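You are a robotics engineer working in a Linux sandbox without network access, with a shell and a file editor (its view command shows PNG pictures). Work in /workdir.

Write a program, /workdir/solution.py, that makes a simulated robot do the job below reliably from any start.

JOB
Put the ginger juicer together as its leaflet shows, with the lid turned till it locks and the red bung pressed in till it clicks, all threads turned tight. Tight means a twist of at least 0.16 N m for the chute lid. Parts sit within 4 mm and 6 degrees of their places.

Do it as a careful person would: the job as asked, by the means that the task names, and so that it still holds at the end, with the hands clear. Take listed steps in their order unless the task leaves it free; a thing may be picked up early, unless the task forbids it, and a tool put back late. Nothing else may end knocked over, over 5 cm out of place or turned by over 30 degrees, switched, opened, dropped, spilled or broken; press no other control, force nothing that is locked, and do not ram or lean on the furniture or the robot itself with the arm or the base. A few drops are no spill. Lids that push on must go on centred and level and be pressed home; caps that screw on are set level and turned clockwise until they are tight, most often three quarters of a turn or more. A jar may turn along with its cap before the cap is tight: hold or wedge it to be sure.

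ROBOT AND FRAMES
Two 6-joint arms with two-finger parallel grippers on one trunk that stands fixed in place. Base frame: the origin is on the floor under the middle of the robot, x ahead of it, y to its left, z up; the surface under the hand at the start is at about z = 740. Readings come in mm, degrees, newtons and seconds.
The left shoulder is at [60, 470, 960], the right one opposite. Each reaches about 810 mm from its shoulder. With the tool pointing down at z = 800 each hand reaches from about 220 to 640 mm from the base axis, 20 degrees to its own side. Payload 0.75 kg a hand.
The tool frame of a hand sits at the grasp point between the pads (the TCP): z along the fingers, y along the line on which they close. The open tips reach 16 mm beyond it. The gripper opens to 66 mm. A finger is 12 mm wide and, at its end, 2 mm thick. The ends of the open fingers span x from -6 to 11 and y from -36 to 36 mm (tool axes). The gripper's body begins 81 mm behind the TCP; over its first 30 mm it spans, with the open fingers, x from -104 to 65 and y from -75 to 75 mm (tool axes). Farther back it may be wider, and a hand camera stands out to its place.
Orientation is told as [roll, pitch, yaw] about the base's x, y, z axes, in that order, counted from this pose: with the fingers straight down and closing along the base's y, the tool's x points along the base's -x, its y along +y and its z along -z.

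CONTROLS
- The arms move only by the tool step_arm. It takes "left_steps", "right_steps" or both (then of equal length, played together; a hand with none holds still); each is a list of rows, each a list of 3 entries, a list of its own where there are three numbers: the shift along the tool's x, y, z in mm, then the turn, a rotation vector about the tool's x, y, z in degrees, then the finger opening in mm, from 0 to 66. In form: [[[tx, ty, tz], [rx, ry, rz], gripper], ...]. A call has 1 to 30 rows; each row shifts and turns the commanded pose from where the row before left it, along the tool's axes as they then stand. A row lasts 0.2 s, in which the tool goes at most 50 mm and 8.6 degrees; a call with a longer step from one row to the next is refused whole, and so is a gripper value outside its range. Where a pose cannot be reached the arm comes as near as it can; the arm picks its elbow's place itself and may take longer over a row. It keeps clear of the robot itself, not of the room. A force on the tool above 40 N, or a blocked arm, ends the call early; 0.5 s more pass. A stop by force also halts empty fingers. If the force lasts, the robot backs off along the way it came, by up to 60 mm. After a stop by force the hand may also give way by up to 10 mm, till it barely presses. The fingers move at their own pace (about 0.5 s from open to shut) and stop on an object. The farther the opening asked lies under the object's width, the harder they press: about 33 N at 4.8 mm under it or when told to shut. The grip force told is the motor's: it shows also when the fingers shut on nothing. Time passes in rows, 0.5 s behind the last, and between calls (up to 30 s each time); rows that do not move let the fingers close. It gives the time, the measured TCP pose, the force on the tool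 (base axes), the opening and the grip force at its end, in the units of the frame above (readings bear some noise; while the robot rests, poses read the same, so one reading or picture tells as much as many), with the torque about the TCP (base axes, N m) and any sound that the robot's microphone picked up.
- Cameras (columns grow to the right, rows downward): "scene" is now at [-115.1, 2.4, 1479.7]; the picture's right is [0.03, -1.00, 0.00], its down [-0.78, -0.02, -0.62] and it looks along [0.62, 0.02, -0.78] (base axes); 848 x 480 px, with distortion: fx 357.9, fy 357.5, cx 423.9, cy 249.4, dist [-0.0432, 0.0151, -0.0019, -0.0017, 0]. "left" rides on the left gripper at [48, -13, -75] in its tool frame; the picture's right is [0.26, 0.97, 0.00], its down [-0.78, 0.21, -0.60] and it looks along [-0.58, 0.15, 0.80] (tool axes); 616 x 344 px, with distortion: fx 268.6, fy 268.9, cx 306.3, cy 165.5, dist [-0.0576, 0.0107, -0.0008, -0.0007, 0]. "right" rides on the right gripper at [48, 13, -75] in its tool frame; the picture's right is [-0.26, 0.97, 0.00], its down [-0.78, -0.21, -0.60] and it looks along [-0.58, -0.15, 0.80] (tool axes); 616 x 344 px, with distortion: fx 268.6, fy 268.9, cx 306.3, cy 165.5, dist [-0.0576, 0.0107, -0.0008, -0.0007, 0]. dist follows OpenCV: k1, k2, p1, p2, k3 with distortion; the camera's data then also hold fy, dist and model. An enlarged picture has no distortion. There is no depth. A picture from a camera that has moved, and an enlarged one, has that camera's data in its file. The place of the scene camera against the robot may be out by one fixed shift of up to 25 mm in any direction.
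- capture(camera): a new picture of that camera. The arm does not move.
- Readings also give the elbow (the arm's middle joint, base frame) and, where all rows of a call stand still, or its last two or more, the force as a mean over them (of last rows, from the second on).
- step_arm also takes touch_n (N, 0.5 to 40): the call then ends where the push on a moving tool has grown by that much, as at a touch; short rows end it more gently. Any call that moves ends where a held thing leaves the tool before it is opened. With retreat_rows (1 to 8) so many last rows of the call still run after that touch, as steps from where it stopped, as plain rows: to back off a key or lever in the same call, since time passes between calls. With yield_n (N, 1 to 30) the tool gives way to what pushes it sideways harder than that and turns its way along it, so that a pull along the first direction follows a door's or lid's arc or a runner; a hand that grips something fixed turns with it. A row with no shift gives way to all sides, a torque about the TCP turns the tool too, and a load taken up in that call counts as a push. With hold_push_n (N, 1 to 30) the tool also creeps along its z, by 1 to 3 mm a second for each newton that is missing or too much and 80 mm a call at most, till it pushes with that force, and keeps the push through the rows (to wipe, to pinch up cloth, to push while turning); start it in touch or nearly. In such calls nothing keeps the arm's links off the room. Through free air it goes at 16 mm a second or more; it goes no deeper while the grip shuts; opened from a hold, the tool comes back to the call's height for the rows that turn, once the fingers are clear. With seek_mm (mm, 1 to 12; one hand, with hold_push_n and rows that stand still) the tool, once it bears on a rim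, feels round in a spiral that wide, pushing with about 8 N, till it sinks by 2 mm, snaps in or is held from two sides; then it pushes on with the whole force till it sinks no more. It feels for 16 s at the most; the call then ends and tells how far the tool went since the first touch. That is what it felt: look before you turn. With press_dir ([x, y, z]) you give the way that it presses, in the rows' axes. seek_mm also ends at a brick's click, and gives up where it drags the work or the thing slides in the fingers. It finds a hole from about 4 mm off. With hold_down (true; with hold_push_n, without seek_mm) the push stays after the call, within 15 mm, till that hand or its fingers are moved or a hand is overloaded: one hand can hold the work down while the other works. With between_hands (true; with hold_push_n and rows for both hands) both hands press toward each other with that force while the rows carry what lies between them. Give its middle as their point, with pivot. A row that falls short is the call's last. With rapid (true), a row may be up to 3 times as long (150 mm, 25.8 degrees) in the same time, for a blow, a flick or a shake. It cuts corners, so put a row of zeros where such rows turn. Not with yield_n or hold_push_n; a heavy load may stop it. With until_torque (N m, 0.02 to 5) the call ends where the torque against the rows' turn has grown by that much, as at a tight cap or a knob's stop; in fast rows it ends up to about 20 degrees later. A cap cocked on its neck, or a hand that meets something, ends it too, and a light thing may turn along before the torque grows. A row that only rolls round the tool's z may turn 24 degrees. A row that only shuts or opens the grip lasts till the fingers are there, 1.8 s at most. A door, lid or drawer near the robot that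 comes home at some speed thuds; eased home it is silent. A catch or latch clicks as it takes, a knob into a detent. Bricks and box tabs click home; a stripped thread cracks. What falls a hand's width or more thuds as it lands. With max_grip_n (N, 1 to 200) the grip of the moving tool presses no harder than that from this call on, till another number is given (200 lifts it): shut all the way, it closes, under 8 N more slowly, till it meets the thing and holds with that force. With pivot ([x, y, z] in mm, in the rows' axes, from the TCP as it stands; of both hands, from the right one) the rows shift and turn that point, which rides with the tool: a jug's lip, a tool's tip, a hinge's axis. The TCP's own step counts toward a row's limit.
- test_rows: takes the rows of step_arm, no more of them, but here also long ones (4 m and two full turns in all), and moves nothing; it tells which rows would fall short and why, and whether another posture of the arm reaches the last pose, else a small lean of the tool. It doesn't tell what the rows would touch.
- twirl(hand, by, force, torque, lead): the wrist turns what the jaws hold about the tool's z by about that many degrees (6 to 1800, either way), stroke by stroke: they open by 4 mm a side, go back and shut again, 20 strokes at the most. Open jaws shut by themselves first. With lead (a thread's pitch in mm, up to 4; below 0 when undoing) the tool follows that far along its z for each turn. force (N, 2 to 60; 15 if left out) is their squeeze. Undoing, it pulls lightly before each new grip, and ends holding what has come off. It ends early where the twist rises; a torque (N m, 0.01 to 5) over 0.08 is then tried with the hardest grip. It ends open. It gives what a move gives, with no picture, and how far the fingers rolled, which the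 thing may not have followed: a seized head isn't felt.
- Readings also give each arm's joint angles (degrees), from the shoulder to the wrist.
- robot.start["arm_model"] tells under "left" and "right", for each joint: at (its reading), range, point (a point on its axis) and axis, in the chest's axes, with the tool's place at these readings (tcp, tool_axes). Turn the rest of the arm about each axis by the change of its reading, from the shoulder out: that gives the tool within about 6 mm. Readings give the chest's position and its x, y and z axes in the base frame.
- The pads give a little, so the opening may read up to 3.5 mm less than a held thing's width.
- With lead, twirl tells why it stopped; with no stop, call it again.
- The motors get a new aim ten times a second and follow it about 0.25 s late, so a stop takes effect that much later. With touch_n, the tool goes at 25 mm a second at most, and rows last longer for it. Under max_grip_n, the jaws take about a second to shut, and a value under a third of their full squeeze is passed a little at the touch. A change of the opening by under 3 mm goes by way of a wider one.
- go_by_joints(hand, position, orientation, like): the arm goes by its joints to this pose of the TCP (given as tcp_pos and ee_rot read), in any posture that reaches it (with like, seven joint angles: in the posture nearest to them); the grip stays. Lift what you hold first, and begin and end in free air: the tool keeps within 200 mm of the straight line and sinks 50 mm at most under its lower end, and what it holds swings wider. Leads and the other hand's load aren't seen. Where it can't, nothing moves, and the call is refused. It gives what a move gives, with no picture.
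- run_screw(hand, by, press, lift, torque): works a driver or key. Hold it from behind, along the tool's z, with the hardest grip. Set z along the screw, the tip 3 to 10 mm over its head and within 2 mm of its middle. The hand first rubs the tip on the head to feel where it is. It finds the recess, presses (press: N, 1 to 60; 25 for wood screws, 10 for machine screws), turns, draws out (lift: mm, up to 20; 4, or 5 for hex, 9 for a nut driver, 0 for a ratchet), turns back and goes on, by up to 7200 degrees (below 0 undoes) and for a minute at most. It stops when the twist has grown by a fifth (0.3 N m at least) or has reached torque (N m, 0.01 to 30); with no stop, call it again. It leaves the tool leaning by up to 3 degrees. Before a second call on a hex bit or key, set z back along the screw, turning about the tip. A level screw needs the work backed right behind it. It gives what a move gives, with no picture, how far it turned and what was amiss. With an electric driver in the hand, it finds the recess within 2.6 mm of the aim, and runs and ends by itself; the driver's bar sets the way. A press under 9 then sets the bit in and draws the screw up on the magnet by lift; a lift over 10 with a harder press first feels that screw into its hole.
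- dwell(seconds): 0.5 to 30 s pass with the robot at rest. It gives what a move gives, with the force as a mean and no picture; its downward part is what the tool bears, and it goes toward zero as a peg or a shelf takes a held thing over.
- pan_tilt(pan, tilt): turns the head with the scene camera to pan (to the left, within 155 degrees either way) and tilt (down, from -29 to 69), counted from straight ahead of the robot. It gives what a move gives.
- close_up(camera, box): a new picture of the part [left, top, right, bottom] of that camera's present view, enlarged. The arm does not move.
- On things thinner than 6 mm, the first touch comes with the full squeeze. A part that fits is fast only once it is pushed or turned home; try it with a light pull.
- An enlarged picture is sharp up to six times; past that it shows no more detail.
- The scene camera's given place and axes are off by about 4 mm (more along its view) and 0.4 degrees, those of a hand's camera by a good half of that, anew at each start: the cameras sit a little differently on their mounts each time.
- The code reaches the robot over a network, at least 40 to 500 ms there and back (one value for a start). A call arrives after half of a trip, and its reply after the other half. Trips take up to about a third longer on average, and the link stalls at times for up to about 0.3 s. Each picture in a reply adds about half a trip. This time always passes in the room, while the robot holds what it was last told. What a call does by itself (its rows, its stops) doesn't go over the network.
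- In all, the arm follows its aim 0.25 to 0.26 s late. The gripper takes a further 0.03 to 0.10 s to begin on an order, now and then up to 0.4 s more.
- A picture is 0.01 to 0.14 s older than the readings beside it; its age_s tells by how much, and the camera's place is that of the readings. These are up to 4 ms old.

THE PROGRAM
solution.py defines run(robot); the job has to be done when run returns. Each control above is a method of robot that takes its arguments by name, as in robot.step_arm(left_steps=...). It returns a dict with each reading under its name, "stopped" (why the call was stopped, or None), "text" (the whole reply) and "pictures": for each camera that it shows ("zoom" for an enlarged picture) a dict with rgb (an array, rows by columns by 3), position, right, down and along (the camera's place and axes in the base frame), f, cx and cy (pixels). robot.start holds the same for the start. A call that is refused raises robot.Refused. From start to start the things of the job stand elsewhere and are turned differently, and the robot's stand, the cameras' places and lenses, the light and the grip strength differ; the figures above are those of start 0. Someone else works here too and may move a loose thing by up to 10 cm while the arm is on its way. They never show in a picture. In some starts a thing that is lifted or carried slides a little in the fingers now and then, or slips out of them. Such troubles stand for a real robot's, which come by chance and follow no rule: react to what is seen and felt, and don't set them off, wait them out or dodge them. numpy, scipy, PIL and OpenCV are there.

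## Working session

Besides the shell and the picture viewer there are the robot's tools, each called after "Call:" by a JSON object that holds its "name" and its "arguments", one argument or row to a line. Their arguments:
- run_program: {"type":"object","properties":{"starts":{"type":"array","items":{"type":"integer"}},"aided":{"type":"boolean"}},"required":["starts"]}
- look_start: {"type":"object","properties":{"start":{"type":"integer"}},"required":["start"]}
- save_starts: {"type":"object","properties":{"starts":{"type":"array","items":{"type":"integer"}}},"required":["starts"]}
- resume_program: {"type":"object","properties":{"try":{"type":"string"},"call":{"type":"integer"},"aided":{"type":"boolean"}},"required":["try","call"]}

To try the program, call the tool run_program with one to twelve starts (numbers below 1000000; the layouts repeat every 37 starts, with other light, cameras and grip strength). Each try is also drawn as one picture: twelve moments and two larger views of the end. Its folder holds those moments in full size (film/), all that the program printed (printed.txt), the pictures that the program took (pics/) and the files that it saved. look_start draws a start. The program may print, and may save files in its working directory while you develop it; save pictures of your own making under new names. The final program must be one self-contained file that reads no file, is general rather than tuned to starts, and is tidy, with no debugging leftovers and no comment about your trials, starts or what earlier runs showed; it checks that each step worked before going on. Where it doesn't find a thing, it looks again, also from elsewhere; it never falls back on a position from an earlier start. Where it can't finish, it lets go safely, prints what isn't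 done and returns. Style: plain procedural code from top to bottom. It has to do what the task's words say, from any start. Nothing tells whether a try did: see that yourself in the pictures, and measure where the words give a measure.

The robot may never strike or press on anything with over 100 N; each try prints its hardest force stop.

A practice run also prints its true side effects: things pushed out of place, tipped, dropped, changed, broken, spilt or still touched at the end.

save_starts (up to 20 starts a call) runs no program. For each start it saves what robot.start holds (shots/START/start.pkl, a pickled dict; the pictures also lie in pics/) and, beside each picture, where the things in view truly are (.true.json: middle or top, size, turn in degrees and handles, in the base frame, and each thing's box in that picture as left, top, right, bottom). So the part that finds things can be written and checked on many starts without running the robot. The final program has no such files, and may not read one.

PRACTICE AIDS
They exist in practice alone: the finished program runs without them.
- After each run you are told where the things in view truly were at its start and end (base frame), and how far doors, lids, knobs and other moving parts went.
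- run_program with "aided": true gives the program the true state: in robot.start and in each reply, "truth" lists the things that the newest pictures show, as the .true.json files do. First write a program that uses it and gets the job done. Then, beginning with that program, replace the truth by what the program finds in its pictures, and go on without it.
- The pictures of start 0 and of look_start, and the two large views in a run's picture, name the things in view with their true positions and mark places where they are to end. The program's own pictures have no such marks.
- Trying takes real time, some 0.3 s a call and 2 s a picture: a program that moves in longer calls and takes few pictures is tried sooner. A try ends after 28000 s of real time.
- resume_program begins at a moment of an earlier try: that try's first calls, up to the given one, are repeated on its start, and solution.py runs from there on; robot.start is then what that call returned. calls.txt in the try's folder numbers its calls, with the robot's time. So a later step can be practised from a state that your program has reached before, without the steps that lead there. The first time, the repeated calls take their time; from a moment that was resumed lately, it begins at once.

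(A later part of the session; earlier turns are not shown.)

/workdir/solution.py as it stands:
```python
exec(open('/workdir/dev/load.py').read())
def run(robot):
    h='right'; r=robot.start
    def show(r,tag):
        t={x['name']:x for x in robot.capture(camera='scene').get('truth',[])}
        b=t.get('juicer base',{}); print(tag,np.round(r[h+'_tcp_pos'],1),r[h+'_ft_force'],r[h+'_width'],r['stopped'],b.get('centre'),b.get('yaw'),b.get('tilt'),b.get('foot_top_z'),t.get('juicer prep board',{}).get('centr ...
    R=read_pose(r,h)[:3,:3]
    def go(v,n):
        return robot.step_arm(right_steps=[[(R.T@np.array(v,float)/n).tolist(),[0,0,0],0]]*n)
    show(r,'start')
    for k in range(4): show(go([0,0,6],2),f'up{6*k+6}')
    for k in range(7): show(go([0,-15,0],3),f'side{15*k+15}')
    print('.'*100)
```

```bash
cd /workdir; cat src/65_survey.py src/68_finding.py
```

```text
# ---------------------------------------------------------------- surveying the table

WORK_AREA = np.array([[190.0, -590.0, TABLE_Z], [790.0, 590.0, TABLE_Z + 110]])
MOSAIC_F = 1050.0
SURE = 0.68
YAWS = {'base': range(0, 360, 10), 'bowl': range(0, 360, 12), 'leaflet': range(-24, 25, 4), 'auger': range(0, 360, 90)}


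def table_view(job):
    """One sharp view of the whole table, joined from enlarged pictures of the head's camera."""
    wide = job['scene']
    corners = np.stack(np.meshgrid(*WORK_AREA.T), -1).reshape(-1, 3)
    size = np.array(wide['image'].shape[1::-1])
    pixels = np.clip(project(wide, corners)[0], 0, size)
    low, high, tile = pixels.min(0), pixels.max(0), size / 3.0
    columns, rows = (np.linspace(a, b - t, int(np.ceil((b - a - 14) / (t - 14)))) for a, b, t in zip(low, high, tile))
    flat = dict(wide, f=np.full(2, MOSAIC_F), c=np.zeros(2), dist=np.zeros(5))
    pixels = project(flat, corners)[0]
    flat['c'], size = -pixels.min(0), np.ptp(pixels, axis=0).astype(int)
    total = np.zeros((size[1], size[0], 4), np.float32)
    for left, top in [(left, top) for top in rows for left in columns]:
        reply = job['robot'].close_up(camera='scene', box=[left, top, left + tile[0], top + tile[1]])
        piece = view_of(reply['pictures']['zoom'])
        scale = flat['f'] / piece['f']
        placing = np.c_[np.diag(scale), flat['c'] - PIXEL_CENTRE - scale * (piece['c'] - PIXEL_CENTRE)]
        weight = np.outer(*[np.minimum(np.arange(n), np.arange(n)[::-1]).clip(0, 20) for n in piece['image'].shape[:2]])
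        layers = np.dstack([piece['image'] * weight[..., None], weight]).astype(np.float32)
        total += cv2.warpAffine(layers, placing, tuple(size.tolist()))
    flat['image'] = total[..., :3] / np.maximum(total[..., 3:], 1e-3)
    flat['screens'] = [body for arm in job['arms'].values() for body in arm_bodies(arm)]
    return flat


def pixels_at(view, layer, points):
    """What a layer of the view holds where these points show, and whether they do show."""
    pixels, depth = project(view, points.reshape(-1, 3))
    shown = in_picture(view, pixels, depth)
    column, row = np.where(shown[:, None], pixels + 0.5, 0).astype(int).T
    return layer[row, column].reshape(points.shape[:-1] + layer.shape[2:]), shown.reshape(points.shape[:-1])


def ground_grid(pitch):
    axes = [np.arange(low, high, pitch) for low, high in WORK_AREA.T[:2]]
    return np.stack(np.meshgrid(*axes, [BOARD_Z], indexing='ij'), -1)[:, :, 0]


def find_board(job, view):
    """Find the wooden board on the white table, and by its known size the height and lean of the head's camera."""
    grid, options = ground_grid(4.0), []
    middle = grid.mean((0, 1))
    inner, outer = (tuple(((BOARD_HALF + band) / 2).astype(int).tolist()) for band in (0, 24))
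    for yaw in np.arange(-15, 15.1, 1.5):
        places = middle + (grid - middle) @ about_z(-yaw)
        colour = pixels_at(view, view['image'], places)[0] + 6
        warmth = np.log(colour[..., 0] / colour[..., 2])
        wood = (np.abs(warmth - np.percentile(warmth, 20) - 0.44) < 0.22).astype(np.float32)
        merit = 2 * cv2.boxFilter(wood, -1, inner, normalize=False) - 1.5 * cv2.boxFilter(wood, -1, outer, normalize=False)
        options.append((merit.max(), frame(places.reshape(-1, 3)[merit.argmax()] - 12 * UP, about_z(yaw - 90))))
    board, before = dict(shape=SHAPES['board'], T=max(options, key=lambda option: option[0])[1]), view['T']
    for mm, degrees in ((12, 1.0), (2, 0.3)):
        share = fit([view], [board], [freedom([view], view['T'][:3, 3], [0.01, 0.01, mm], [0.4, 0.4, 0.01]),
                                      freedom([board], board['T'][:3, 3], [mm, mm, 0.01], [0.01, 0.01, degrees])], guesses=200)[0][0]
    if share < 0.4:
        raise Trouble('the board is not to be seen')
    job['things']['board'], job['scene shift'] = board, view['T'] @ inverse(before)
    job['scene']['T'] = view['T']


# Brightness, redness and yellowness of each material against the board's wood (logarithms), and how much they vary.
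TONES = {'wood': ((-0.1, 0.04, 0.0), (0.3, 0.08, 0.09)), 'white': ((-0.02, -0.11, -0.24), (0.35, 0.07, 0.08)),
         'grey': ((-0.33, -0.09, -0.23), (0.22, 0.07, 0.08)), 'steel': ((-0.2, -0.07, -0.18), (0.4, 0.1, 0.12)),
         'clear': ((-0.29, -0.13, -0.24), (0.18, 0.07, 0.07)), 'mesh': ((-0.4, 0.0, -0.08), (0.25, 0.11, 0.16)),
         'dark': ((-1.35, -0.04, -0.18), (0.6, 0.13, 0.17)), 'green': ((-0.38, -0.6, 0.38), (0.5, 0.22, 0.22)),
         'red': ((-0.8, 0.8, -0.06), (0.4, 0.25, 0.17)), 'orange': ((-0.38, 0.38, 0.52), (0.35, 0.16, 0.3)),
         'brown': ((-0.9, 0.28, 0.17), (0.3, 0.13, 0.19))}
TONES['fork'] = TONES['dark']


def read_materials(job, view):
    """Add to a view how much each pixel looks like each material, and how near it is to an edge of each direction."""
    smooth = cv2.GaussianBlur(view['image'], (0, 0), 0.8) + 6
    grid = ground_grid(12.0).reshape(-1, 3)
    colour, shown = pixels_at(view, smooth, grid[ground_under(job, grid) == BOARD_Z])
    if shown.sum() < 20:
        raise Trouble('the board is not to be seen')
    colour = colour[shown]
    warmth = np.log(colour[:, 0] / colour[:, 2])
    wood = np.median(colour[colour[:, 1] * warmth.clip(0, 0.5) >= np.median(colour[:, 1] * warmth.clip(0, 0.5))], axis=0)
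    tone = np.log(smooth / wood) @ np.float32([[0, 1, 0], [1, -1, 1], [0, 0, -1]])
    layers = [np.exp(-0.5 * (((tone - np.float32(mean)) / np.float32(spread)) ** 2).sum(2)) for mean, spread in TONES.values()]
    across, down = (cv2.Sobel(smooth, -1, *order, scale=0.25) for order in ((1, 0), (0, 1)))
    slopes = [np.linalg.norm(across * np.float32(np.cos(a)) + down * np.float32(np.sin(a)), axis=2)
              for a in np.arange(DIRECTIONS) * np.pi / DIRECTIONS]
    steepest = np.max(slopes, axis=0) + 1e-3
    power = np.maximum(steepest / np.sqrt(0.4 + smooth.mean(2) / 200) - 5, 0)
    for slope in slopes:
        edge = power / (power + 14) * np.clip((slope / steepest - 0.75) / 0.2, 0, 1)
        layers.append(cv2.GaussianBlur(cv2.dilate(edge, np.ones((3, 3))), (0, 0), 1.5))
    view['layers'] = np.dstack(layers)


def covered_by(view, bodies):
    """Which pixels these bodies cover."""
    mask = np.zeros(view['image'].shape[:2], np.uint8)
    for body in bodies:
        for solid in body['shape']['solids']:
            pixels, depth = project(view, apply(body['T'], solid['skin'][:, :3]))
            if depth.min() > 20:
                cv2.fillConvexPoly(mask, cv2.convexHull(pixels.round().astype(np.int32)), 1)
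    return mask > 0


def visible_skin(view, body, others, count):
    """Some surface points of a body that face the camera, and the layers of their materials."""
    T, form = body['T'], body['shape']
    chosen = np.random.default_rng(0).permutation(len(form['skin']))[:4 * count]
    skin = form['skin'][chosen]
    points = apply(T, skin[:, :3] + 0.3 * skin[:, 3:])
    keep = (unit(view['T'][:3, 3] - points) * (skin[:, 3:] @ T[:3, :3].T)).sum(1) > 0.3
    keep[keep] = in_picture(view, *project(view, points[keep]))
    opaque = dict(form, solids=[dict(solid, colour='grey') for solid in form['solids']])
    keep[keep] = unhidden(view, points[keep], [dict(body, shape=opaque)] + others)
    return points[keep], np.array([list(TONES).index(colour) for colour in form['colours'][chosen][keep]], int)


def scan(view, layers, form, R, places):
    """How well a shape, turned by R, matches the view's layers at each of these nearby places."""
    anchor = places.mean(0)
    body = dict(shape=form, T=frame(anchor, R))
    edges, _, normals = edges_in(dict(view, screens=[]), body, most=260)
    skin, materials = visible_skin(view, body, [], 100)
    if min(len(edges), len(skin)) < 10:
        return np.zeros(len(places))
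    points, kinds = np.vstack([skin, edges]), np.r_[materials, len(TONES) + direction_of(normals)]
    pixels = project(view, points)[0]
    moves = np.stack([project(view, points + 5 * e)[0] - project(view, points - 5 * e)[0] for e in np.eye(3)]) / 10
    column, row = (np.clip(pixels[:, k].astype(np.float32) + 0.5 + (places - anchor).astype(np.float32) @ moves[..., k].astype(np.float32),
                           0, layers.shape[1 - k] - 1).astype(np.int32) for k in (0, 1))
    values = layers.ravel()[(row * layers.shape[1] + column) * layers.shape[2] + kinds]
    return values @ np.r_[balanced(materials), balanced(kinds[len(skin):])] / 2


def lying_poses(job, name, places, step=15):
    """The ways in which a part can lie or stand on its head: its turn, and its origin at each of the places."""
    points, tilts = SHAPES[name]['skin'][:, :3], np.arange(0, 181, 2)
    level = np.c_[places[:, :2], ground_under(job, places)]
    depths = np.array([((points - points.mean(0)) @ turn([tilt, 0, 0])[2]).min() for tilt in tilts])
    for tilt in tilts[(depths == maximum_filter(depths, 15)) & (tilts > 30)]:
        for yaw in range(0, 360, step) if tilt < 170 or name == 'bowl' else (0,):
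            R = about_z(yaw) @ turn([tilt, 0, 0])
            yield R, level - (R @ SHAPES[name]['middle']) * [1, 1, 0] - (points @ R[2]).min() * UP


def standing_poses(job, name, places):
    """The ways in which a thing can stand on the board or the table, or lean from the one to the other."""
    points, board = SHAPES[name]['skin'][:, :3], job['things']['board']['T']
    foot = np.hypot(*points[points[:, 2] < 3, :2].T).max() * (name in PARTS)
    local = apply(inverse(board), places)[:, :2]
    beyond = local - np.clip(local, -BOARD_HALF + 6, BOARD_HALF - 6)
    gap, side = np.linalg.norm(beyond, axis=1) - 6, np.round(np.degrees(np.arctan2(*beyond.T[::-1])) / 45) % 8
    level = np.c_[places[:, :2], np.where(gap < 1, BOARD_Z, TABLE_Z) + HOLDER_DEPTH * (name == 'bung')]
    for yaw in YAWS.get(name, (0,)):
        yield about_z(yaw), level[(gap < 1) | (gap > foot - 3)]
        for tilt in np.degrees(np.arcsin(np.minimum(12 / foot / np.array([1.1, 1.7]), 0.5))) if foot > 10 else ():
            for k in range(8):
                R = turn(np.cross(UP, board[:3, :3] @ heading(45 * k)) * tilt) @ about_z(yaw)
                leaning = places[(side == k) & (gap > -6) & (gap < foot + 4)]
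                yield R, leaning * [1, 1, 0] + (TABLE_Z + foot * np.sin(np.radians(tilt))) * UP


def likely_poses(job, view, name, others, fallen, count=5):
    """The few resting poses in which a thing matches the view best."""
    form, eye = SHAPES[name], view['T'][:3, 3]
    backdrop = [thing for thing in others if thing['shape'] is SHAPES['leaflet']]
    covered = covered_by(view, [thing for thing in others if thing['shape'] is not SHAPES['leaflet']] + view['screens'])
    covered[[0, -1]] = covered[:, [0, -1]] = True
    layers = np.where(covered[..., None], np.float32(0.2), view['layers'])
    places = ground_grid(3.5 if form['reach'] < 80 else 7.0).reshape(-1, 3)
    middles = places + form['middle'][2] * UP * (not fallen) + form['middle'] * [1, 0, -0.6] * (name == 'leaflet')
    distance = np.linalg.norm(middles - eye, axis=1)
    keep = pixels_at(view, covered, middles)[1] & (places[:, 0] > DECK_X)
    keep[keep] = unhidden(view, middles[keep], backdrop)
    size = 2 * form['reach'] * view['f'][0] / np.median(distance[keep]) if keep.any() else 1
    colour = max(TONES, key=lambda colour: np.sum(form['colours'] == colour) * (0.01 if colour in ('white', 'mesh') else 1))
    area = cv2.boxFilter(view['layers'][..., list(TONES).index(colour)] * ~covered, -1, (int(size) + 1,) * 2)
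    keep &= pixels_at(view, area, middles)[0] > 0.1 * np.mean(form['colours'] == colour)
    found = []
    for R, origins in (lying_poses if fallen else standing_poses)(job, name, places[keep]):
        cells = (origins[:, :2] // (0.17 * (eye[2] - BOARD_Z))) @ [1, 1000]
        for cell in np.unique(cells):
            scores = scan(view, layers, form, R, origins[cells == cell])
            found.append((scores.max(), frame(origins[cells == cell][scores.argmax()], R)))
    probes = form['skin'][::len(form['skin']) // 20, :3] * (1 if name in ('base', 'bowl', 'leaflet') else UP)
    chosen = []
    for score, T in sorted(found, key=lambda entry: -entry[0]):
        if all(np.linalg.norm(apply(T, probes) - apply(other, probes), axis=1).max() > 0.35 * form['reach'] for other in chosen):
            chosen.append(T)
        if len(chosen) == count or score < 0.25:
            break
    return chosen


def likeness(view, thing, others):
    """From 0 to 1: how well the edges and colours in the view agree with a thing where it is thought to be."""
    share, count = support([view], [thing], others)[0]
    points, materials = visible_skin(view, thing, others + view['screens'], 500)
    met = pixels_at(view, view['layers'], points)[0][np.arange(len(points)), materials]
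    numbers = np.bincount(materials, minlength=1)
    means = (np.bincount(materials, met, 1) + 1) / (numbers + 2)
    colour = np.exp(np.log(np.minimum(means / 0.5, 1)) @ numbers ** 0.25 / max((numbers ** 0.25).sum(), 1))
    return share * colour ** 0.6 * min(count / 40, 1)


def bring_to_rest(job, thing, eye):
    """Slide a thing along the line of sight till it just touches the board or the table."""
    board = job['things']['board']
    points = apply(thing['T'], np.vstack([thing['shape']['edges'][:, :3], thing['shape']['skin'][:, :3]]))
    points, ray = points[points[:, 2] < points[:, 2].min() + 16], unit(middle_of(thing) - eye)
    slides = np.arange(-20, 20, 0.5)
    gaps = np.array([min(gap_to(board['shape'], apply(inverse(board['T']), points + s * ray)).min(),
                         points[:, 2].min() + s * ray[2] - TABLE_Z) for s in slides])
    thing['T'] = raised(thing['T'], slides[np.argmin(np.abs(gaps) + 0.25 * np.abs(slides))], ray)


def refine(job, view, name, T, others):
    """A thing fitted to the view from a rough pose."""
    thing, flat = dict(shape=SHAPES[name], T=T), T[2, 2] > 0.9999
    spin = {'base': 5, 'bowl': 6, 'leaflet': 3, 'auger': 40}.get(name, 0.01)
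    if flat:
        mm = 2 + thing['shape']['reach'] / 60
        fit([view], [thing], [freedom([thing], T[:3, 3], [mm, mm, 0.01], [0.01, 0.01, spin])], others, 40)
        return thing
    for mm, degrees in ((3, 6), (1, 2)):
        fit([view], [thing], [freedom([thing], middle_of(thing), mm, [degrees, degrees, spin], thing['T'][:3, :3])], others, 40)
        bring_to_rest(job, thing, view['T'][:3, 3])
    return thing


def on_the_juicer(job, view, name, others):
    """Candidates for a part that has left the hand, and may have stayed on its seat or on the way down to it."""
    if name not in job['lifted'] or PARTS[name]['into'] not in ['base'] + job['mounted']:
        return []
    candidates = [dict(shape=SHAPES[name], T=raised(seat_of(job, name), height) @ frame(R=about_z(spin)))
                  for height in range(0, PARTS[name]['entry'] + 4, 9) for spin in ((0, 180) if name == 'auger' else (0,))]
    for thing in candidates:
        fit([view], [thing], [freedom([thing], middle_of(thing), [1.5, 1.5, 3], [4, 4, 60 if name == 'auger' else 0.01])], others, 60)
    return candidates


def merit_of(job, view, name, thing):
    """The likeness of a candidate; none if it would lie inside something else or reach through the leaflet."""
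    others, points = others_than(job, name), surface([thing])[::5]
    for other in others:
        gaps = gap_to(other['shape'], apply(inverse(other['T']), points))
        if np.mean(gaps < (2 if other['shape'] is SHAPES['leaflet'] else -2)) > 0.05:
            return 0.0
    return likeness(view, thing, others)


def search(job, view, names):
    """Search a view for things, first standing and then lying, and note those that are there."""
    things, candidates = job['things'], []
    for fallen in (False, True):
        for name in [name for name in names if name not in things and (name in PARTS or not fallen)]:
            t0 = time.time()  # dev
            others = others_than(job, name)
            own = [refine(job, view, name, T, others) for T in likely_poses(job, view, name, others, fallen)]
            own += [] if fallen else on_the_juicer(job, view, name, others)
            merits = [merit_of(job, view, name, thing) for thing in own]
            candidates += [(name, thing) for thing, merit in zip(own, merits) if merit > 0.3]
            job.setdefault('cands', []).extend((name, m, t['T'], time.time() - t0) for t, m in zip(own, merits))  # dev
            if not fallen and max(merits, default=0) > (0.3 if name == 'leaflet' else SURE):
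                things[name] = own[np.argmax(merits)]
    while candidates:
        merits = [merit_of(job, view, name, thing) * (name not in things) for name, thing in candidates]
        name, thing = candidates[np.argmax(merits)]
        if max(merits) < 0.55:
            break
        things[name] = dict(thing, doubtful=max(merits) < SURE)


# ---------------------------------------------------------------- keeping track of where things are

SEARCH_ORDER = ('base', 'leaflet', 'bowl', 'lid', 'pulp cup', 'strainer', 'juice cup', 'pusher', 'cage', 'auger', 'bung',
                'sieve', 'hopper')


def loose_parts(job):
    held = [arm['held'] for arm in job['arms'].values()]
    return [name for name in PARTS if name in job['things'] and name not in job['mounted'] + held]


def forget(job, name):
    """Forget where a part was, so that it is searched for anew."""
    job['things'].pop(name, None)
    if name == 'bung' and name not in job['lifted']:
        job['things'].pop('holder', None)
    for record in (job['mounted'], job['fastened']):
        if name in record:
            record.remove(name)
    for arm in job['arms'].values():
        if arm['held'] == name:
            arm['held'] = None


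def add_holder(job):
    """A bung that stands upright is in its holder."""
    things = job['things']
    if 'bung' in loose_parts(job) and things['bung']['T'][2, 2] > 0.9 and 'bung' not in job['lifted']:
        things['holder'] = dict(shape=SHAPES['holder'], T=things['bung']['T'] @ frame(-HOLDER_DEPTH * UP))


def follow_juicer(job, view):
    """Find the base, with all that is mounted on it, anew in a view."""
    juicer = [job['things'][name] for name in carried_by(job, 'base')]
    riding = [inverse(juicer[0]['T']) @ body['T'] for body in juicer]
    others = [thing for thing in others_than(job, None) if not any(thing is body for body in juicer)]

    def tried_at(T):
        for body, on_base in zip(juicer, riding):
            body['T'] = T @ on_base
        return fit([view], juicer, [play(job, 'base', 2.5)], others, 60)[0][0], juicer[0]['T']

    tries = [tried_at(juicer[0]['T'])]
    if tries[0][0] < 0.65:
        tries += [tried_at(refine(job, view, 'base', T, others)['T']) for T in likely_poses(job, view, 'base', others, False)]
        tried_at(max(tries, key=lambda entry: entry[0])[1])
    say('juicer', [round(t[0], 2) for t in tries])  # dev


def has_gone(job, view, name):
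    """Whether a view clearly shows that a part is not where it was."""
    thing, others = job['things'][name], others_than(job, name)
    share, count = support([view], [thing], others)[0]
    if name in job['mounted']:
        return count > 60 and share < 0.3
    return count > 30 and likeness(view, thing, others) < 0.5


def survey(job):
    """Look over the table from the head: keep what still is where it was, and search for the rest."""
    things = job['things']
    view = table_view(job)
    if 'board' in things:
        fit([view], [things['board']], [play(job, 'board', 10.0)], others_than(job, None), 200)
    else:
        find_board(job, view)
    read_materials(job, view)
    if 'base' in things:
        follow_juicer(job, view)
    for name in loose_parts(job) + job['mounted']:
        if has_gone(job, view, name):
            say('gone', name)  # dev
            forget(job, name)
    search(job, view, SEARCH_ORDER)
    add_holder(job)
    report_survey(job, view)  # dev
    if 'base' not in things:
        raise Trouble('the base is not to be seen')


def shows(view, places, bodies):
    pixels, depth = project(view, places)
    shown = in_picture(view, pixels, depth, 0.15 * view['f'][0])
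    shown[shown] = unhidden(view, places[shown], bodies)
    return shown


def vantage(job, arm, places):
    """The joints from which a hand's camera, well above all things, sees these places best; its worth, and which it sees."""
    bodies = others_than(job, arm['held'])
    height = 90 + max(surface([body])[:, 2].max() for body in bodies if body['shape'] is not SHAPES['leaflet'])
    tree, options = obstacles(job, arm['held']), []
    for x, y in itertools.product(range(280, 641, 90), range(-450, 451, 100)):
        for azimuth, tilt in itertools.product(range(0, 360, 45), (-10, 15, 40)):
            T = frame([x, y, max(height, 990)], about_z(azimuth) @ about_y(tilt) @ TOOL_DOWN)
            q = joints_to(arm, T, -8)
            if q is not None:
                view = dict(arm['views'][0], T=T @ arm['camera'])
                worth = np.minimum(350 / np.linalg.norm(places - view['T'][:3, 3], axis=1), 1) ** 3
                options.append((worth @ shows(view, places, []), q, T, view, worth))
    best = (0.0, None, None)
    for hope, q, T, view, worth in sorted(options, key=lambda option: -option[0]):
        if hope > best[0] and clearance(job, tree, apply(T, np.vstack(hand_points(WIDEST))), 60.0) >= 60:
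            shown = shows(view, places, bodies + finger_bodies(T, WIDEST, FINGER_SCREENS))
            best = max(best, (worth @ shown, q, shown & (worth > 0.3)), key=lambda option: option[0])
    return best


def take_bearings(job, arm):
    """Learn from pictures of the table, taken high above it, how far a hand truly is from where it reads."""
    park(job, other_arm(job, arm))
    marks = [job['things'][name] for name in ['base'] + loose_parts(job)]
    places = np.vstack([surface([mark])[::60] + 8 * UP for mark in marks])
    for attempt in range(4):
        if arm['oriented']:
            return
        arm['error'], arm['doubt'] = np.zeros(30), np.diag(ERROR_PRIOR ** 2)
        arm['opening'] = arm['opening'] if arm['held'] else WIDEST
        chosen = places[np.random.default_rng(attempt).random(len(places)) < 0.5 ** attempt]
        travel(job, arm, vantage(job, arm, chosen)[1])
        arm['oriented'] = well_seen(look(job, arm), 'all', 0.62)
    if not arm['oriented']:
        raise Trouble('the %s hand does not find its bearings' % arm['hand'])


def hunt(job, name):
    """Look with the hands' cameras for a part: where it seemed to be, where the head does not see, and then everywhere."""
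    seemed = [(surface([job['things'].pop(name)])[::30] + 8 * UP, 1)] if name in job['things'] else []
    places = ground_grid(20.0).reshape(-1, 3) + 14 * UP
    tree = obstacles(job, None)
    places = places[(tree.query(places)[0] > 14) & (places[:, 0] > DECK_X)]
    hidden = ~shows(job['scene'], places, others_than(job, None))
    behind = ~unhidden(job['scene'], places, [job['things'][n] for n in ('leaflet',) if n in job['things']])
    for wanted, looks in seemed + [(places[hidden & ~behind], 3), (places[~behind], 3)]:
        for _ in range(looks):
            options = [(vantage(job, arm, wanted), arm) for arm in job['arms'].values()] if len(wanted) else []
            if not options or max(option[0][0] for option in options) < 1:
                break
            (_, q, shown), arm = max(options, key=lambda option: option[0][0])
            wanted = wanted[~shown]
            park(job, other_arm(job, arm))
            take_bearings(job, arm)
            travel(job, arm, q)
            if well_seen(look(job, arm), 'all', 0.45):
                read_materials(job, arm['views'][0])
                search(job, arm['views'][0], [name])
                report_survey(job, arm['views'][0])  # dev
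            if name in job['things']:
                return add_holder(job)
    raise Trouble('the %s is nowhere to be seen' % name)
```

```bash
cd /workdir; cat src/30_fitting.py src/85_fastening.py; cat dev/driver.py dev/build.sh dev/load.py dev/res.sh dev/pr.sh dev/harness.py
```

```text
# ---------------------------------------------------------------- fitting models to pictures

PIXEL_CENTRE = 0.5
DIRECTIONS = 6


def view_of(picture):
    R = np.column_stack([picture['right'], picture['down'], picture['along']]).astype(float)
    u, _, vt = np.linalg.svd(R)
    return dict(T=frame(picture['position'], u @ vt), image=np.asarray(picture['rgb'], np.float32)[..., :3],
                f=np.array([picture['f'], picture.get('fy', picture['f'])]), c=np.array([picture['cx'], picture['cy']]),
                dist=np.array(picture.get('dist', np.zeros(5)), float), screens=[])


def project(view, points):
    """Pixels and depths of points in the room."""
    p = (np.atleast_2d(points) - view['T'][:3, 3]) @ view['T'][:3, :3]
    x, y = np.clip(p[:, :2] / np.maximum(p[:, 2:], 1.0), -2, 2).T
    if view['dist'].any():
        k1, k2, p1, p2, k3 = view['dist']
        r2 = x * x + y * y
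        grow = 1 + r2 * (k1 + r2 * (k2 + r2 * k3))
        x, y = x * grow + 2 * p1 * x * y + p2 * (r2 + 2 * x * x), y * grow + p1 * (r2 + 2 * y * y) + 2 * p2 * x * y
    return np.column_stack([x, y]) * view['f'] + (view['c'] - PIXEL_CENTRE), p[:, 2]


def in_picture(view, pixels, depth, margin=3):
    h, w = view['image'].shape[:2]
    return (depth > 25) & (pixels > margin).all(1) & (pixels[:, 0] < w - 1 - margin) & (pixels[:, 1] < h - 1 - margin)


def unhidden(view, points, bodies):
    free = np.ones(len(points), bool)
    for body in bodies:
        back = inverse(body['T'])
        free[free] = ~hides(body['shape'], apply(back, points[free]), apply(back, view['T'][:3, 3]))
    return free


def edges_in(view, body, others=(), most=5000):
    """The visible edge points of a body: places in the room, pixels, and normals in the picture."""
    T = body['T']
    rows = outline_of(body['shape'], apply(inverse(T), view['T'][:3, 3]))
    rows = rows[::1 + len(rows) // most]
    points = apply(T, rows[:, :3])
    pixels, depth = project(view, points)
    keep = in_picture(view, pixels, depth)
    lifted = apply(T, rows[keep, :3] + 0.25 * rows[keep, 6:9])
    keep[keep] = unhidden(view, lifted, [body] + [b for b in others if b is not body] + view['screens'])
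    points, pixels = points[keep], pixels[keep]
    along = unit(project(view, points + 0.1 * rows[keep, 3:6] @ T[:3, :3].T)[0] - pixels)
    return points, pixels, np.c_[-along[:, 1], along[:, 0]]


def edge_profiles(view, pixels, normals, span):
    """How strongly the picture changes across each edge point, from -span to span pixels along its normal."""
    steps = np.arange(-span - 1, span + 2, dtype=np.float32)
    line = pixels[:, None] + steps[None, :, None] * normals[:, None]
    side = np.c_[normals[:, 1], -normals[:, 0]][:, None]
    colour = sum(cv2.remap(view['image'], (line + k * side).astype(np.float32), None, cv2.INTER_LINEAR,
                           borderMode=cv2.BORDER_REPLICATE) for k in (-2, -1, 0, 1, 2)) / 5
    level = (colour[:, 2:] + colour[:, :-2]).mean(2) / 2
    return np.linalg.norm(colour[:, 2:] - colour[:, :-2], axis=2) / np.sqrt(0.4 + level / 200)


def edge_peaks(profiles, span, count=6):
    """The best few edges on each profile: offsets in pixels and strengths from 0 to 1."""
    left, mid, right = profiles[:, :-2], profiles[:, 1:-1], profiles[:, 2:]
    power = np.maximum(mid - 4.0, 0)
    strength = np.where((mid > left) & (mid >= right), power / (power + 14.0), 0)
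    offset = np.arange(-span + 1, span) + 0.5 * (left - right) / np.minimum(left - 2 * mid + right, -1e-6)
    best = np.argsort(-strength, axis=1)[:, :count]
    strength = np.take_along_axis(strength, best, 1)
    return np.where(strength > 0, np.take_along_axis(offset, best, 1), 1e3), strength


def freedom(members, pivot, mm, degrees, axes=None):
    """Bodies and views that may be off together, by about so many mm along and degrees about three axes."""
    axes = np.eye(3) if axes is None else axes
    root = np.zeros((6, 6))
    root[:3, :3], root[3:, 3:] = axes * np.broadcast_to(mm, 3), axes * np.broadcast_to(degrees, 3)
    return dict(members=list(members), pivot=np.array(pivot, float), root=root)


def gather(views, bodies, others, freedoms, spread, widest):
    """Edge evidence for all bodies in all views, and how each edge point moves with the unknowns."""
    found = []
    for view in views:
        for body in bodies:
            signs = [any(m is body for m in f['members']) - any(m is view for m in f['members']) for f in freedoms]
            if not any(signs):
                continue
            points, pixels, normals = edges_in(view, body, list(bodies) + list(others))
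            if len(points) < 4:
                continue
            pull = np.column_stack([((project(view, points + 0.1 * e)[0] - pixels) * normals).sum(1) * 10 for e in np.eye(3)])
            J = np.hstack([s * np.c_[pull, np.radians(np.cross(points - f['pivot'], pull))] @ f['root']
                           for s, f in zip(signs, freedoms)])
            span = int(np.clip(2.5 * np.linalg.norm(J @ spread, axis=1).max() + 4, 5, widest))
            offset, strength = edge_peaks(edge_profiles(view, pixels, normals, span), span)
            found.append((J, offset, strength))
    return [np.concatenate(column) for column in zip(*found)] if found else None


def climb(J, offset, strength, start, steps, widths, trust):
    """Slide many guesses onto the edges at once; gives them, their scores and the information of the first."""
    J32, offset, strength = J.astype(np.float32), offset.astype(np.float32), strength.astype(np.float32)
    for width in widths:
        width = np.float32(width) * np.ones((len(J), 1), np.float32) if np.isscalar(width) else width[:, None].astype(np.float32)
        miss = offset - (steps.astype(np.float32) @ J32.T)[:, :, None]
        weight = strength * np.exp(np.maximum(-0.5 * (miss / width) ** 2, -30))
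        total = weight.sum(2)
        share = trust / (total + 0.15) / width[:, 0] ** 2
        information = (J32.T * (share * total)[:, None]) @ J32 + np.eye(J.shape[1])
        force = (share * (weight * miss).sum(2)) @ J - (start + steps)
        steps = steps + np.linalg.solve(information, force[:, :, None])[:, :, 0]
    score = trust * np.log(total / 0.15 + 1).sum(1) - 0.5 * ((start + steps) ** 2).sum(1)
    return steps, score, information


def fit(views, bodies, freedoms, others=(), guesses=24, rounds=3):
    """Move the members of the freedoms till the bodies' edges lie on the pictures' edges.

    Gives, for each body, the share of its visible edge points that found an edge and their number;
    each freedom is left with its shift and with the uncertainty that remains.
    """
    size = 6 * len(freedoms)
    members = {id(m): (m, m['T'].copy()) for f in freedoms for m in f['members']}
    state, spread = np.zeros(size), np.eye(size)
    random = np.random.default_rng(0)
    for k in range(rounds):
        evidence = gather(views, bodies, others, freedoms, spread, 45)
        if evidence is None:
            break
        J, offset, strength = evidence
        thin = slice(None, None, 1 + len(J) // 450 if k < rounds - 1 else 1)
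        J, offset, strength = J[thin], offset[thin], strength[thin]
        sway = np.linalg.norm(J @ spread, axis=1)
        count = guesses if k == 0 else guesses // 3 if k < rounds - 1 else 1
        steps = random.normal(size=(max(count, 1), size)) @ spread.T
        steps[0] = 0
        widths = [np.maximum(sway * s, 1.0) for s in (0.5, 0.5, 0.35, 0.25, 0.18, 0.12, 0.08)] + [1.0, 1.0, 0.8, 0.8]
        steps, score, information = climb(J, offset, strength, state, steps, widths, min(0.6, 120 / len(J)))
        state = state + steps[score.argmax()]
        remaining = np.linalg.inv(information[score.argmax()])
        spread = np.linalg.cholesky(9 * remaining / (k + 1) + np.eye(size) * 0.04 / (k + 1) ** 3)
        for m, T in members.values():
            m['T'] = T
        for i, f in reversed(list(enumerate(freedoms))):
            own = slice(6 * i, 6 * i + 6)
            f['shift'], f['doubt'] = f['root'] @ state[own], f['root'] @ remaining[own, own] @ f['root'].T
            for m in f['members']:
                m['T'] = twist(f['shift'], f['pivot']) @ m['T']
    for f in freedoms:
        f.setdefault('shift', np.zeros(6))
        f.setdefault('doubt', f['root'] @ f['root'].T)
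    return support(views, bodies, others)


def direction_of(normals):
    return np.round(np.arctan2(normals[:, 1], normals[:, 0]) / np.pi * DIRECTIONS).astype(int) % DIRECTIONS


def balanced(kinds):
    """Weights that add up to one and give a rare kind more say than its numbers would."""
    weights = np.bincount(kinds)[kinds] ** -0.6
    return weights / max(weights.sum(), 1e-9)


def support(views, bodies, others=()):
    """For each body: the share of its visible edge points that lie on an edge of the picture, and their number."""
    shares = []
    for body in bodies:
        met, kinds = [np.zeros(0, bool)], [np.zeros(0, int)]
        for v, view in enumerate(views):
            _, pixels, normals = edges_in(view, body, list(bodies) + list(others))
            if len(pixels):
                offset, strength = edge_peaks(edge_profiles(view, pixels, normals, 5), 5)
                met.append(((np.abs(offset) < 1.1) & (strength > 0.15)).any(1))
                kinds.append(direction_of(normals) + DIRECTIONS * v)
        met = np.concatenate(met)
        shares.append((float(met @ balanced(np.concatenate(kinds))), len(met)))
    return shares


# ---------------------------------------------------------------- pressing the bung home

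SPOUT_UNDERSIDE = 13.0
BUNG_HEIGHT = 22.2


def pinch_on(azimuth, pitch, side, height):
    """The tool's pose in the bowl's frame with one finger over the bung and one under the spout."""
    z = about_z(azimuth) @ about_y(pitch) @ [1.0, 0, 0]
    y = about_z(azimuth) @ about_y(pitch) @ (side * UP)
    R = np.column_stack([np.cross(y, z), y, z])
    return frame([PARTS['bung']['seat'][0], 0, height] - R @ PAD, R)


def plan_pinch(job, height, opening):
    """The best arm and direction from which to squeeze the bung into the spout."""
    tree, bowl = obstacles(job, None), job['things']['bowl']['T']
    options = [(np.inf, None, None)]
    for arm, azimuth, pitch, side in itertools.product(job['arms'].values(), range(-120, 121, 10), (5, 9, 13), (-1, 1)):
        T = bowl @ pinch_on(azimuth, pitch, side, height)
        cost = stance(job, arm, tree, T, opening, -45 * T[:3, 2], 1.5)[0] + ((pitch - 5) / 6) ** 2
        options.append((cost, arm, (azimuth, pitch, side)))
    return min(options, key=lambda option: option[0])


def press_bung(job):
    """Squeeze bung and spout between the fingers, so that the bowl does not tip, till the bung clicks."""
    things = job['things']
    top = PARTS['bung']['seat'][2] - PARTS['bowl']['seat'][2] + BUNG_HEIGHT
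    height, opening = (top + SPOUT_UNDERSIDE) / 2 + 0.5, top - SPOUT_UNDERSIDE + 10
    cost, arm, way = plan_pinch(job, height, opening)
    if arm is None:
        raise Trouble('no hand can reach under the spout')
    say('PINCH', arm['hand'], way, cost)  # dev

    def hand_at(back):
        return things['bowl']['T'] @ pinch_on(*way, height) @ frame([0, 0, -back])

    park(job, other_arm(job, arm))
    take_bearings(job, arm)
    arm['opening'] = opening
    hover(job, arm, hand_at(0), -hand_at(0)[:3, 2], [48, 40])
    for back in (24, 20):
        if not well_seen(look(job, arm, bung=0.7, **under('bung')), 'bung', 0.45):
            lose(job, 'bung', 'is not in the spout')
        settle(job, arm, hand_at(back), within=1.2, weights=(0.7, 0.7, 1))
        say('miss', miss(arm, hand_at(back), PAD))  # dev
    arm['exit'] = hand_at(45)
    glide(job, arm, hand_at(0), 5)
    look(job, arm, bung=0.5)
    settle(job, arm, hand_at(0), within=1.6, weights=(1, 1, 0.7))
    say('miss', miss(arm, hand_at(0), PAD))  # dev
    heard = len(job['sounds'])
    job['pinches'] += 1
    set_fingers(job, arm, 0)
    if len(job['sounds']) == heard:
        set_fingers(job, arm, 0)
    clicked = any('snap' in sound or 'click' in sound for sound in job['sounds'][heard:])
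    say('pinch', arm['width'], job['sounds'][heard:], tr_line('bowl', 'bung'))  # dev
    set_fingers(job, arm, opening - 3)
    arm['exit'] = raised(true_pose(arm), -45, true_pose(arm)[:3, 2])
    withdraw(job, arm)
    things['bung']['T'] = raised(seat_of(job, 'bung'), -PARTS['bung']['sinks'] * clicked)
    seen = look(job, arm, middle_of(things['bung']), bung=0.5, **under('bung'))
    say(tr_line('bowl', 'bung'))  # dev
    if clicked and well_seen(seen, 'bung', 0.45):
        return job['fastened'].append('bung')
    resting = seat_of(job, 'bung')
    if refit(job, arm['views'], 'bung', [resting, raised(resting, -PARTS['bung']['sinks'])], 1.0, 1.5) < 0.45:
        lose(job, 'bung', 'is not in the spout')
    if not is_seated(job, 'bung'):
        job['mounted'].remove('bung')
    elif clicked or job['pinches'] > 2 and (resting - things['bung']['T'])[2, 3] > PARTS['bung']['sinks'] - 1.5:
        job['fastened'].append('bung')


# ---------------------------------------------------------------- turning the lid

TURNING_GRIP = 18.0
TIGHT = 0.24
LID_TRAVEL = 180.0
SHORT_STROKE = 34.0


def plan_strokes(job):
    """The arm, tilt and azimuths for the longest easy clockwise stroke around the lid's chute."""
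    tree, centre = obstacles(job, 'lid'), job['things']['lid']['T'][:3, 3]
    best = (0.0, None)
    for arm, tilt in itertools.product(job['arms'].values(), (-60, -52, -44, -36, -28, 44, 57)):
        outward = bearing(centre - SHOULDER[arm['hand']]) + (180 if tilt > 0 else 0)
        arc, worth, before = [], 0.0, None
        for azimuth in outward + np.arange(55, -56, -5):
            cost, q = stance(job, arm, tree, frame(centre) @ grasp_on(PARTS['lid']['grips'][0], azimuth, tilt), WIDEST, 25 * UP)
            if cost > 2.2 or (arc and np.abs(q - before).max() > 20):
                arc, worth = [], 0.0
            if cost <= 2.2:
                arc, worth, before = arc + [azimuth], worth + 1 / (1 + cost) / (1 + (tilt / 80) ** 2), q
                if worth > best[0]:
                    best = (worth, (arm, tilt, arc[0], arc[-1]))
    if best[1] is None or best[1][2] - best[1][3] < 15:
        raise Trouble('no hand can turn the lid')
    return best[1]


def circle(job, arm, pose_at, start, end, step, **options):
    """Move the fingers through the poses for the azimuths from start to end."""
    path = [joints_to(arm, pose_at(a), 5) for a in np.linspace(start, end, 2 + int(abs(end - start) / step))[1:]]
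    if any(q is None for q in path):
        raise Trouble('a turn is out of reach')
    return drive(job, arm, path, **options)


def turn_lid(job):
    """Turn the lid clockwise by its chute, stroke by stroke, till the twist has stopped two strokes at the thread's end.

    Near that end the strokes are short, because pads that slip on for long lever the bowl off the base.
    """
    lid, grip, sinks = job['things']['lid'], PARTS['lid']['grips'][0], PARTS['lid']['sinks']
    arm, tilt, start, end = plan_strokes(job)
    say('STROKES', arm['hand'], tilt, start - end)  # dev

    def hand_at(azimuth, height=-1.0):
        return frame(lid['T'][:3, 3] + height * UP - 2.5 * np.sign(tilt) * heading(azimuth)) @ grasp_on(grip, azimuth, tilt)

    park(job, other_arm(job, arm))
    take_bearings(job, arm)
    arm['opening'] = WIDEST
    azimuth, stops = (start + end) / 2, 0
    hover(job, arm, hand_at(azimuth), UP, [36, 26])
    look(job, arm, lid=0.7, **under('lid'))
    settle(job, arm, hand_at(azimuth, 22), within=2.0)
    glide(job, arm, hand_at(azimuth))
    for _ in range(5 + int(LID_TRAVEL / (start - end))):
        half = np.clip(LID_TRAVEL + 15 - job['lid_turn'], min(SHORT_STROKE, start - end), start - end) / 2
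        first, last = (start + end) / 2 + half, (start + end) / 2 - half
        for goal in np.linspace(azimuth, first, 2 + int(abs(first - azimuth) / 60))[1:]:
            circle(job, arm, hand_at, azimuth, goal, 7.0)
            azimuth, arm['exit'] = goal, hand_at(goal, 25)
            if not well_seen(look(job, arm, lid=0.7), 'lid'):
                raise Trouble('the lid is not to be seen')
        settle(job, arm, hand_at(first, 0), within=1.4)
        set_fingers(job, arm, 0, max_grip_n=TURNING_GRIP)
        before = true_pose(arm)
        reply = circle(job, arm, hand_at, first, last, 3.5, until_torque=TIGHT)
        stroke = -turn_of(true_pose(arm)[:3, :3] @ before[:3, :3].T)[2]
        gripped = abs(arm['width'] - grip[2]) < 5
        say('stroke', round(job['lid_turn']), round(stroke), arm['width'], last_force(arm['hand']), last_text(), tr_line('bowl', 'lid'))  # dev
        set_fingers(job, arm, WIDEST, max_grip_n=200)
        azimuth, arm['exit'] = first - stroke, raised(true_pose(arm), 26)
        job['lid_turn'] += stroke * gripped
        stops += gripped and 'torque' in str(reply['stopped']) and job['lid_turn'] > LID_TRAVEL - 5
        lid['T'][2, 3] = max(lid['T'][2, 3] - sinks * stroke / LID_TRAVEL, seat_of(job, 'lid')[2, 3] - sinks)
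        if stops == 2:
            break
    withdraw(job, arm)
    look(job, arm, middle_of(lid), lid=1.0, **under('lid'))
    refit(job, arm['views'], 'lid', [lid['T']], 1.0, 1.5)
    say(tr_line('base', 'bowl', 'lid'))  # dev
    if stops < 2 or not is_seated(job, 'lid'):
        raise Trouble('the lid does not get tight')
    job['fastened'].append('lid')
exec(open('/workdir/dev/harness.py').read())
dev_run=run
def run(robot): dev_run(robot)
#!/bin/bash
# build.sh [out] : join src/*.py into one file without the development lines
cd /workdir; cat src/*.py | grep -v '# dev$' | python -c "
import sys,re
s=sys.stdin.read()
s=re.sub(r'\n+(# -{20,}.*)\n+(?=def |class |@)',r'\n\n\n\1\n\n',s)
s=re.sub(r'\n+(# -{20,})',r'\n\n\n\1',s)
sys.stdout.write(s.rstrip()+'\n')" > ${1:-solution.py}
python -m pyflakes ${1:-solution.py} 2>/dev/null; python -c "import ast;ast.parse(open('${1:-solution.py}').read())"; wc -l ${1:-solution.py}
import glob as _g
for _f in sorted(_g.glob('/workdir/src/*.py'))+['/workdir/dev/tools.py']:
    exec(compile(open(_f).read(),_f,'exec'),globals())
#!/bin/bash
# res.sh RUN START CALL : driver that resumes from a saved state
printf "STATE='/workdir/runs/%s_start%s/state%03d.pkl'\n" $1 $2 $3 > /workdir/solution.py; cat /workdir/dev/driver.py >> /workdir/solution.py
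#!/bin/bash
# pr.sh RUN START [from-call] [to-call] : short view of a run's print-out
d=/workdir/runs/$1_start$2
awk -v f=${3:-0} -v t=${4:-99999} '{n=$1; gsub(/[][]/,"",n); if ($1 ~ /^\[[0-9]/) c=n+0; if (c>=f && c<=t) print}' $d/printed.txt | grep -v '^\.\.\.\.\|^Stepping back' | sed -E 's/ (board|holde|base|juice|pulp |sieve|bowl|bung|cage|strai|auger|lid|hoppe|pushe)=0\.[7-9][0-9]\/[0-9]+//g; s/ [a-z ]{3,5}=1\.00\/[0-9]+//g; s/  +/ /g; s/\[ /[/g; s/ \]/]/g; s/np.float64//g; s/array//g; s/(nudge \[[^]]*\]).*/\1/' | cut -c1-220
import sys, re, traceback, shutil; sys.path.insert(0,'/workdir/dev')
exec(open(globals().get('LOAD','/workdir/dev/load.py')).read()); exec(open('/workdir/dev/truthjob.py').read())
from devlib import Log
JOB={}
def call_no(): return len(JOB['robot'].log)-1+JOB.get('call0',0)
def say(*a): print(f"[{call_no()}]",*a,flush=True)
def latest_truth(n=2):
    return {KEY[t['name']]:t for _,k,r in JOB['robot'].log[-n:] for t in r.get('truth',[]) if t['name'] in KEY}
def centre_of(n,T): return apply(JOB.get('fix',np.eye(4))@T,np.array([0,0,SHAPES[n]['skin'][:,2].max()/2])-np.array(OFFS.get(n,[0,0,0.])))
def report_look(job,arm,views,seen,rig):
    k=call_no(); th=job['things']
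    names=[n for n in seen if n!='all']
    for i,view in enumerate(views):
        img=overlay(view,[th[n] for n in names],scale=924/view['image'].shape[1])
        Image.fromarray(img[:516]).save(f'look{k-len(views)+1+i:03d}.jpg',quality=85)
    tr=latest_truth(); msg=''
    for n in names:
        if n in tr and (n==arm['held'] or n==job.get('focus')):
            msg+=f" {n}: e {(centre_of(n,th[n]['T'])-tr[n]['centre']).round(1)} tilt {angle_between(th[n]['T'][:3,2],UP):.1f}/{tr[n]['tilt']} foot {tr[n]['foot_top_z'][0]}"
    say('look',arm['hand'][0],' '.join(f"{n[:5]}={a:.2f}/{b}" for n,(a,b) in seen.items() if b>15),'shift',rig['shift'].round(1),msg)
def report_survey(job,view):
    tr=latest_truth(14); th=job['things']
    if 'fix' not in job and 'base' in tr and 'base' in th:
        E=np.array([np.array(tr[n]['centre'])-centre_of(n,th[n]['T']) for n in th if n in tr and n not in('board',)])
        job['fix']=frame(np.median(E,axis=0)*[1,1,0])
    Image.fromarray(overlay(view,list(th.values()))).save(f'survey{call_no():03d}.jpg',quality=85)
    say('SURVEY missing',[n for n in SEARCH_ORDER if n not in th],'fix',job.get('fix',np.eye(4))[:2,3],
        ' '.join(f"{n}:e{np.linalg.norm(centre_of(n,t['T'])-tr[n]['centre']):.0f}" for n,t in th.items() if n in tr and n!='board' and np.linalg.norm(centre_of(n,t['T'])-tr[n]['centre'])>3))
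def report_plan(job,name,m):
    job['focus']=name; g=m['grasp']
    say('PLAN',name,m['arm']['hand'],m['grip'],'tilt',round(np.degrees(np.arctan2(g[2,0],-g[2,2]))),'cost',round(m['cost'],1),'' if m['spot'] is None else f"relay {m['spot'][:3,3].round()} {m['spot'][2,2]:.1f}")
def checkpoint(job,action,arguments):
    if os.path.exists(f'state{call_no():03d}.pkl') and action is fetch: return
    d={a:b for a,b in job.items() if a not in('robot','things','cands')}; d['things']={n:{a:b for a,b in t.items() if a!='shape'} for n,t in job['things'].items()}
    slim=lambda v:{**{a:b for a,b in v.items() if a!='layers'},'image':np.zeros(v['image'].shape[:2]+(0,)),'screens':[]}
    d['scene']=slim(d['scene']); d['arms']={h:dict(a,views=[slim(a['views'][0])]) for h,a in d['arms'].items()}
    pickle.dump(d,open(f'state{call_no():03d}.pkl','wb')); say('STEP',action.__name__,[a for a in arguments if not isinstance(a,dict)],round(time.process_time()))
def load_state(path):
    d=pickle.load(open(path,'rb'))
    for n,t in d['things'].items(): t['shape']=SHAPES[n]
    return d
def restore(robot,path):
    JOB.update(load_state(path)); JOB['robot']=Log(robot); JOB['call0']=int(re.search(r'state(\d+)',path)[1])
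    for h,a in JOB['arms'].items(): a['joints']=a.get('joints',robot.start.get(h+'_joint angles'))
    return JOB
def start_no(): return int(os.getcwd().split('start')[-1].split('_')[0])
def tr_line(*names):
    t=latest_truth(); return ' '.join(f"{n}:{t[n]['centre']} y{t[n]['yaw']:.0f} t{t[n]['tilt']} {t[n]['foot_top_z']}" for n in names if n in t)
def last_text(n=1):
    return [l for l in JOB['robot'].log[-n][2]['text'].splitlines() if not re.match(r'(time|left_|right_|chest|head|.* joints allow)',l)][:3]
def last_force(h):
    r=[r for n,k,r in JOB['robot'].log if h+'_ft_force' in r][-1]; return r[h+'_ft_force'],r[h+'_ft_torque']
real_run=run
def run(robot):
    try:
        if globals().get('STATE'):
            job=restore(robot,STATE); job['lifted'] or prepare(job); assemble(job); clear_hands(job); print('left',steps_left(job))
        else: real_run(Log(robot))
    except Exception: traceback.print_exc(file=sys.stdout)
    finally:
        if 'robot' in JOB: JOB['robot'].save(); print(JOB['sounds'])
        print('.'*2000)
_ls=load_state
def load_state(path):
    d=_ls(path); d.setdefault('lifted',{k[1] for k in d.get('tries',[]) if len(k)==3}); d.setdefault('lid_turn',0.0); d.setdefault('slid',0.0); d.setdefault('pinches',0); return d
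```

```bash
cd /workdir; bash dev/build.sh; grep -n "say(\|JOB\|time\.\|report_" solution.py | head; df -h /workdir | tail -1; du -sh runs
```

```text
2254 solution.py
/dev/vda        252G  3.4G   78G   5% /
1.7G	runs
```

Call:
{"name": "run_program", "arguments": {
  "starts": [5,8]
}}

```text
start 5: the program ran to its end; ended at 1033 s after 587 calls; force stops 0; side effects: none; picture: runs/036_start5/film.png
truly, at the start (base frame, mm): juicer base middle [621.0, 133.0, 816.0], turned -94.0 degrees; juice cup middle [464.0, -211.0, 788.0], turned -37.0 degrees; froth sieve middle [390.0, 129.0, 764.0], turned -150.0 degrees; pulp cup middle [434.0, -98.0, 788.0], turned -144.0 degrees; juicing bowl middle [654.0, 421.0, 783.0], turned -10.0 degrees; wiper cage middle [389.0, 399.0, 777.0], turned 41.0 degrees; strainer screen middle [342.0, 237.0, 779.0], turned -55.0 degrees; juicer auger middle [377.0, 525.0, 772.0], turned 16.0 degrees; feed hopper middle [418.0, 23.0, 768.0], turned -18.0 degrees; ginger pusher middle [321.0, -82.0, 791.0], turned -123.0 degrees; spout bung middle [365.0, -209.0, 769.0], turned -90.0 degrees; chute lid middle [580.0, -200.0, 778.0], turned -90.0 degrees; bung holder middle [365.0, -209.0, 759.0], turned -90.0 degrees; juicer prep board middle [481.0, 116.0, 746.0], turned -90.0 degrees
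truly, at the end (base frame, mm): juicer base middle [621.0, 133.0, 816.0], turned -94.0 degrees; juice cup middle [625.0, 233.0, 798.0], turned -10.0 degrees; froth sieve middle [624.0, 233.0, 832.0], turned -49.0 degrees; pulp cup middle [612.0, 34.0, 798.0], turned -178.0 degrees; juicing bowl middle [627.0, 135.0, 883.0], turned -95.0 degrees; wiper cage middle [617.0, 135.0, 882.0], turned -85.0 degrees; strainer screen middle [618.0, 135.0, 884.0], turned 41.0 degrees; feed hopper middle [618.0, 134.0, 957.0], turned 53.0 degrees; ginger pusher middle [619.0, 134.0, 956.0], turned -58.0 degrees; spout bung middle [624.0, 211.0, 889.0], turned 26.0 degrees; chute lid middle [618.0, 135.0, 931.0], turned 117.0 degrees
Stepping back: a straight move is out of reach
Stepping back: the auger is not where it was
Stepping back: a straight move is out of reach
Stepping back: a pose is out of reach
Stepping back: a move was stopped: stopped in row 9 (left hand): the held thing left the tool; the commanded pose is now the measured one
The juicer is put together.

start 8: the program ran to its end; ended at 960 s after 502 calls; force stops 0; side effects: none; picture: runs/036_start8/film.png
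truly, at the start (base frame, mm): juicer base middle [609.0, 95.0, 816.0], turned -94.0 degrees; juice cup middle [420.0, -10.0, 788.0], turned -151.0 degrees; froth sieve middle [468.0, 127.0, 764.0], turned -155.0 degrees; pulp cup middle [462.0, -318.0, 776.0], turned 133.0 degrees; juicing bowl middle [509.0, 452.0, 783.0], turned 176.0 degrees; wiper cage middle [383.0, 296.0, 777.0], turned 110.0 degrees; strainer screen middle [566.0, 309.0, 779.0], turned -10.0 degrees; juicer auger middle [384.0, 196.0, 780.0], turned -108.0 degrees; feed hopper middle [508.0, -153.0, 768.0], turned -44.0 degrees; ginger pusher middle [551.0, -337.0, 779.0], turned -115.0 degrees; spout bung middle [413.0, -229.0, 769.0], turned -90.0 degrees; chute lid middle [642.0, -218.0, 778.0], turned -176.0 degrees; bung holder middle [413.0, -229.0, 759.0], turned -90.0 degrees; juicer prep board middle [529.0, 96.0, 746.0], turned -90.0 degrees
truly, at the end (base frame, mm): juicer base middle [609.0, 95.0, 816.0], turned -94.0 degrees; juice cup middle [614.0, 195.0, 798.0], turned -135.0 degrees; froth sieve middle [614.0, 195.0, 832.0], turned -139.0 degrees; pulp cup middle [600.0, -4.0, 798.0], turned 100.0 degrees; juicing bowl middle [616.0, 97.0, 883.0], turned -95.0 degrees; wiper cage middle [607.0, 98.0, 882.0], turned -171.0 degrees; strainer screen middle [606.0, 97.0, 884.0], turned -80.0 degrees; feed hopper middle [606.0, 96.0, 957.0], turned -49.0 degrees; ginger pusher middle [606.0, 96.0, 956.0], turned -89.0 degrees; spout bung middle [614.0, 174.0, 889.0], turned 22.0 degrees; chute lid middle [607.0, 97.0, 931.0], turned 14.0 degrees
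Stepping back: the bung is not where it was
Stepping back: a straight move is out of reach
The juicer is put together.
```

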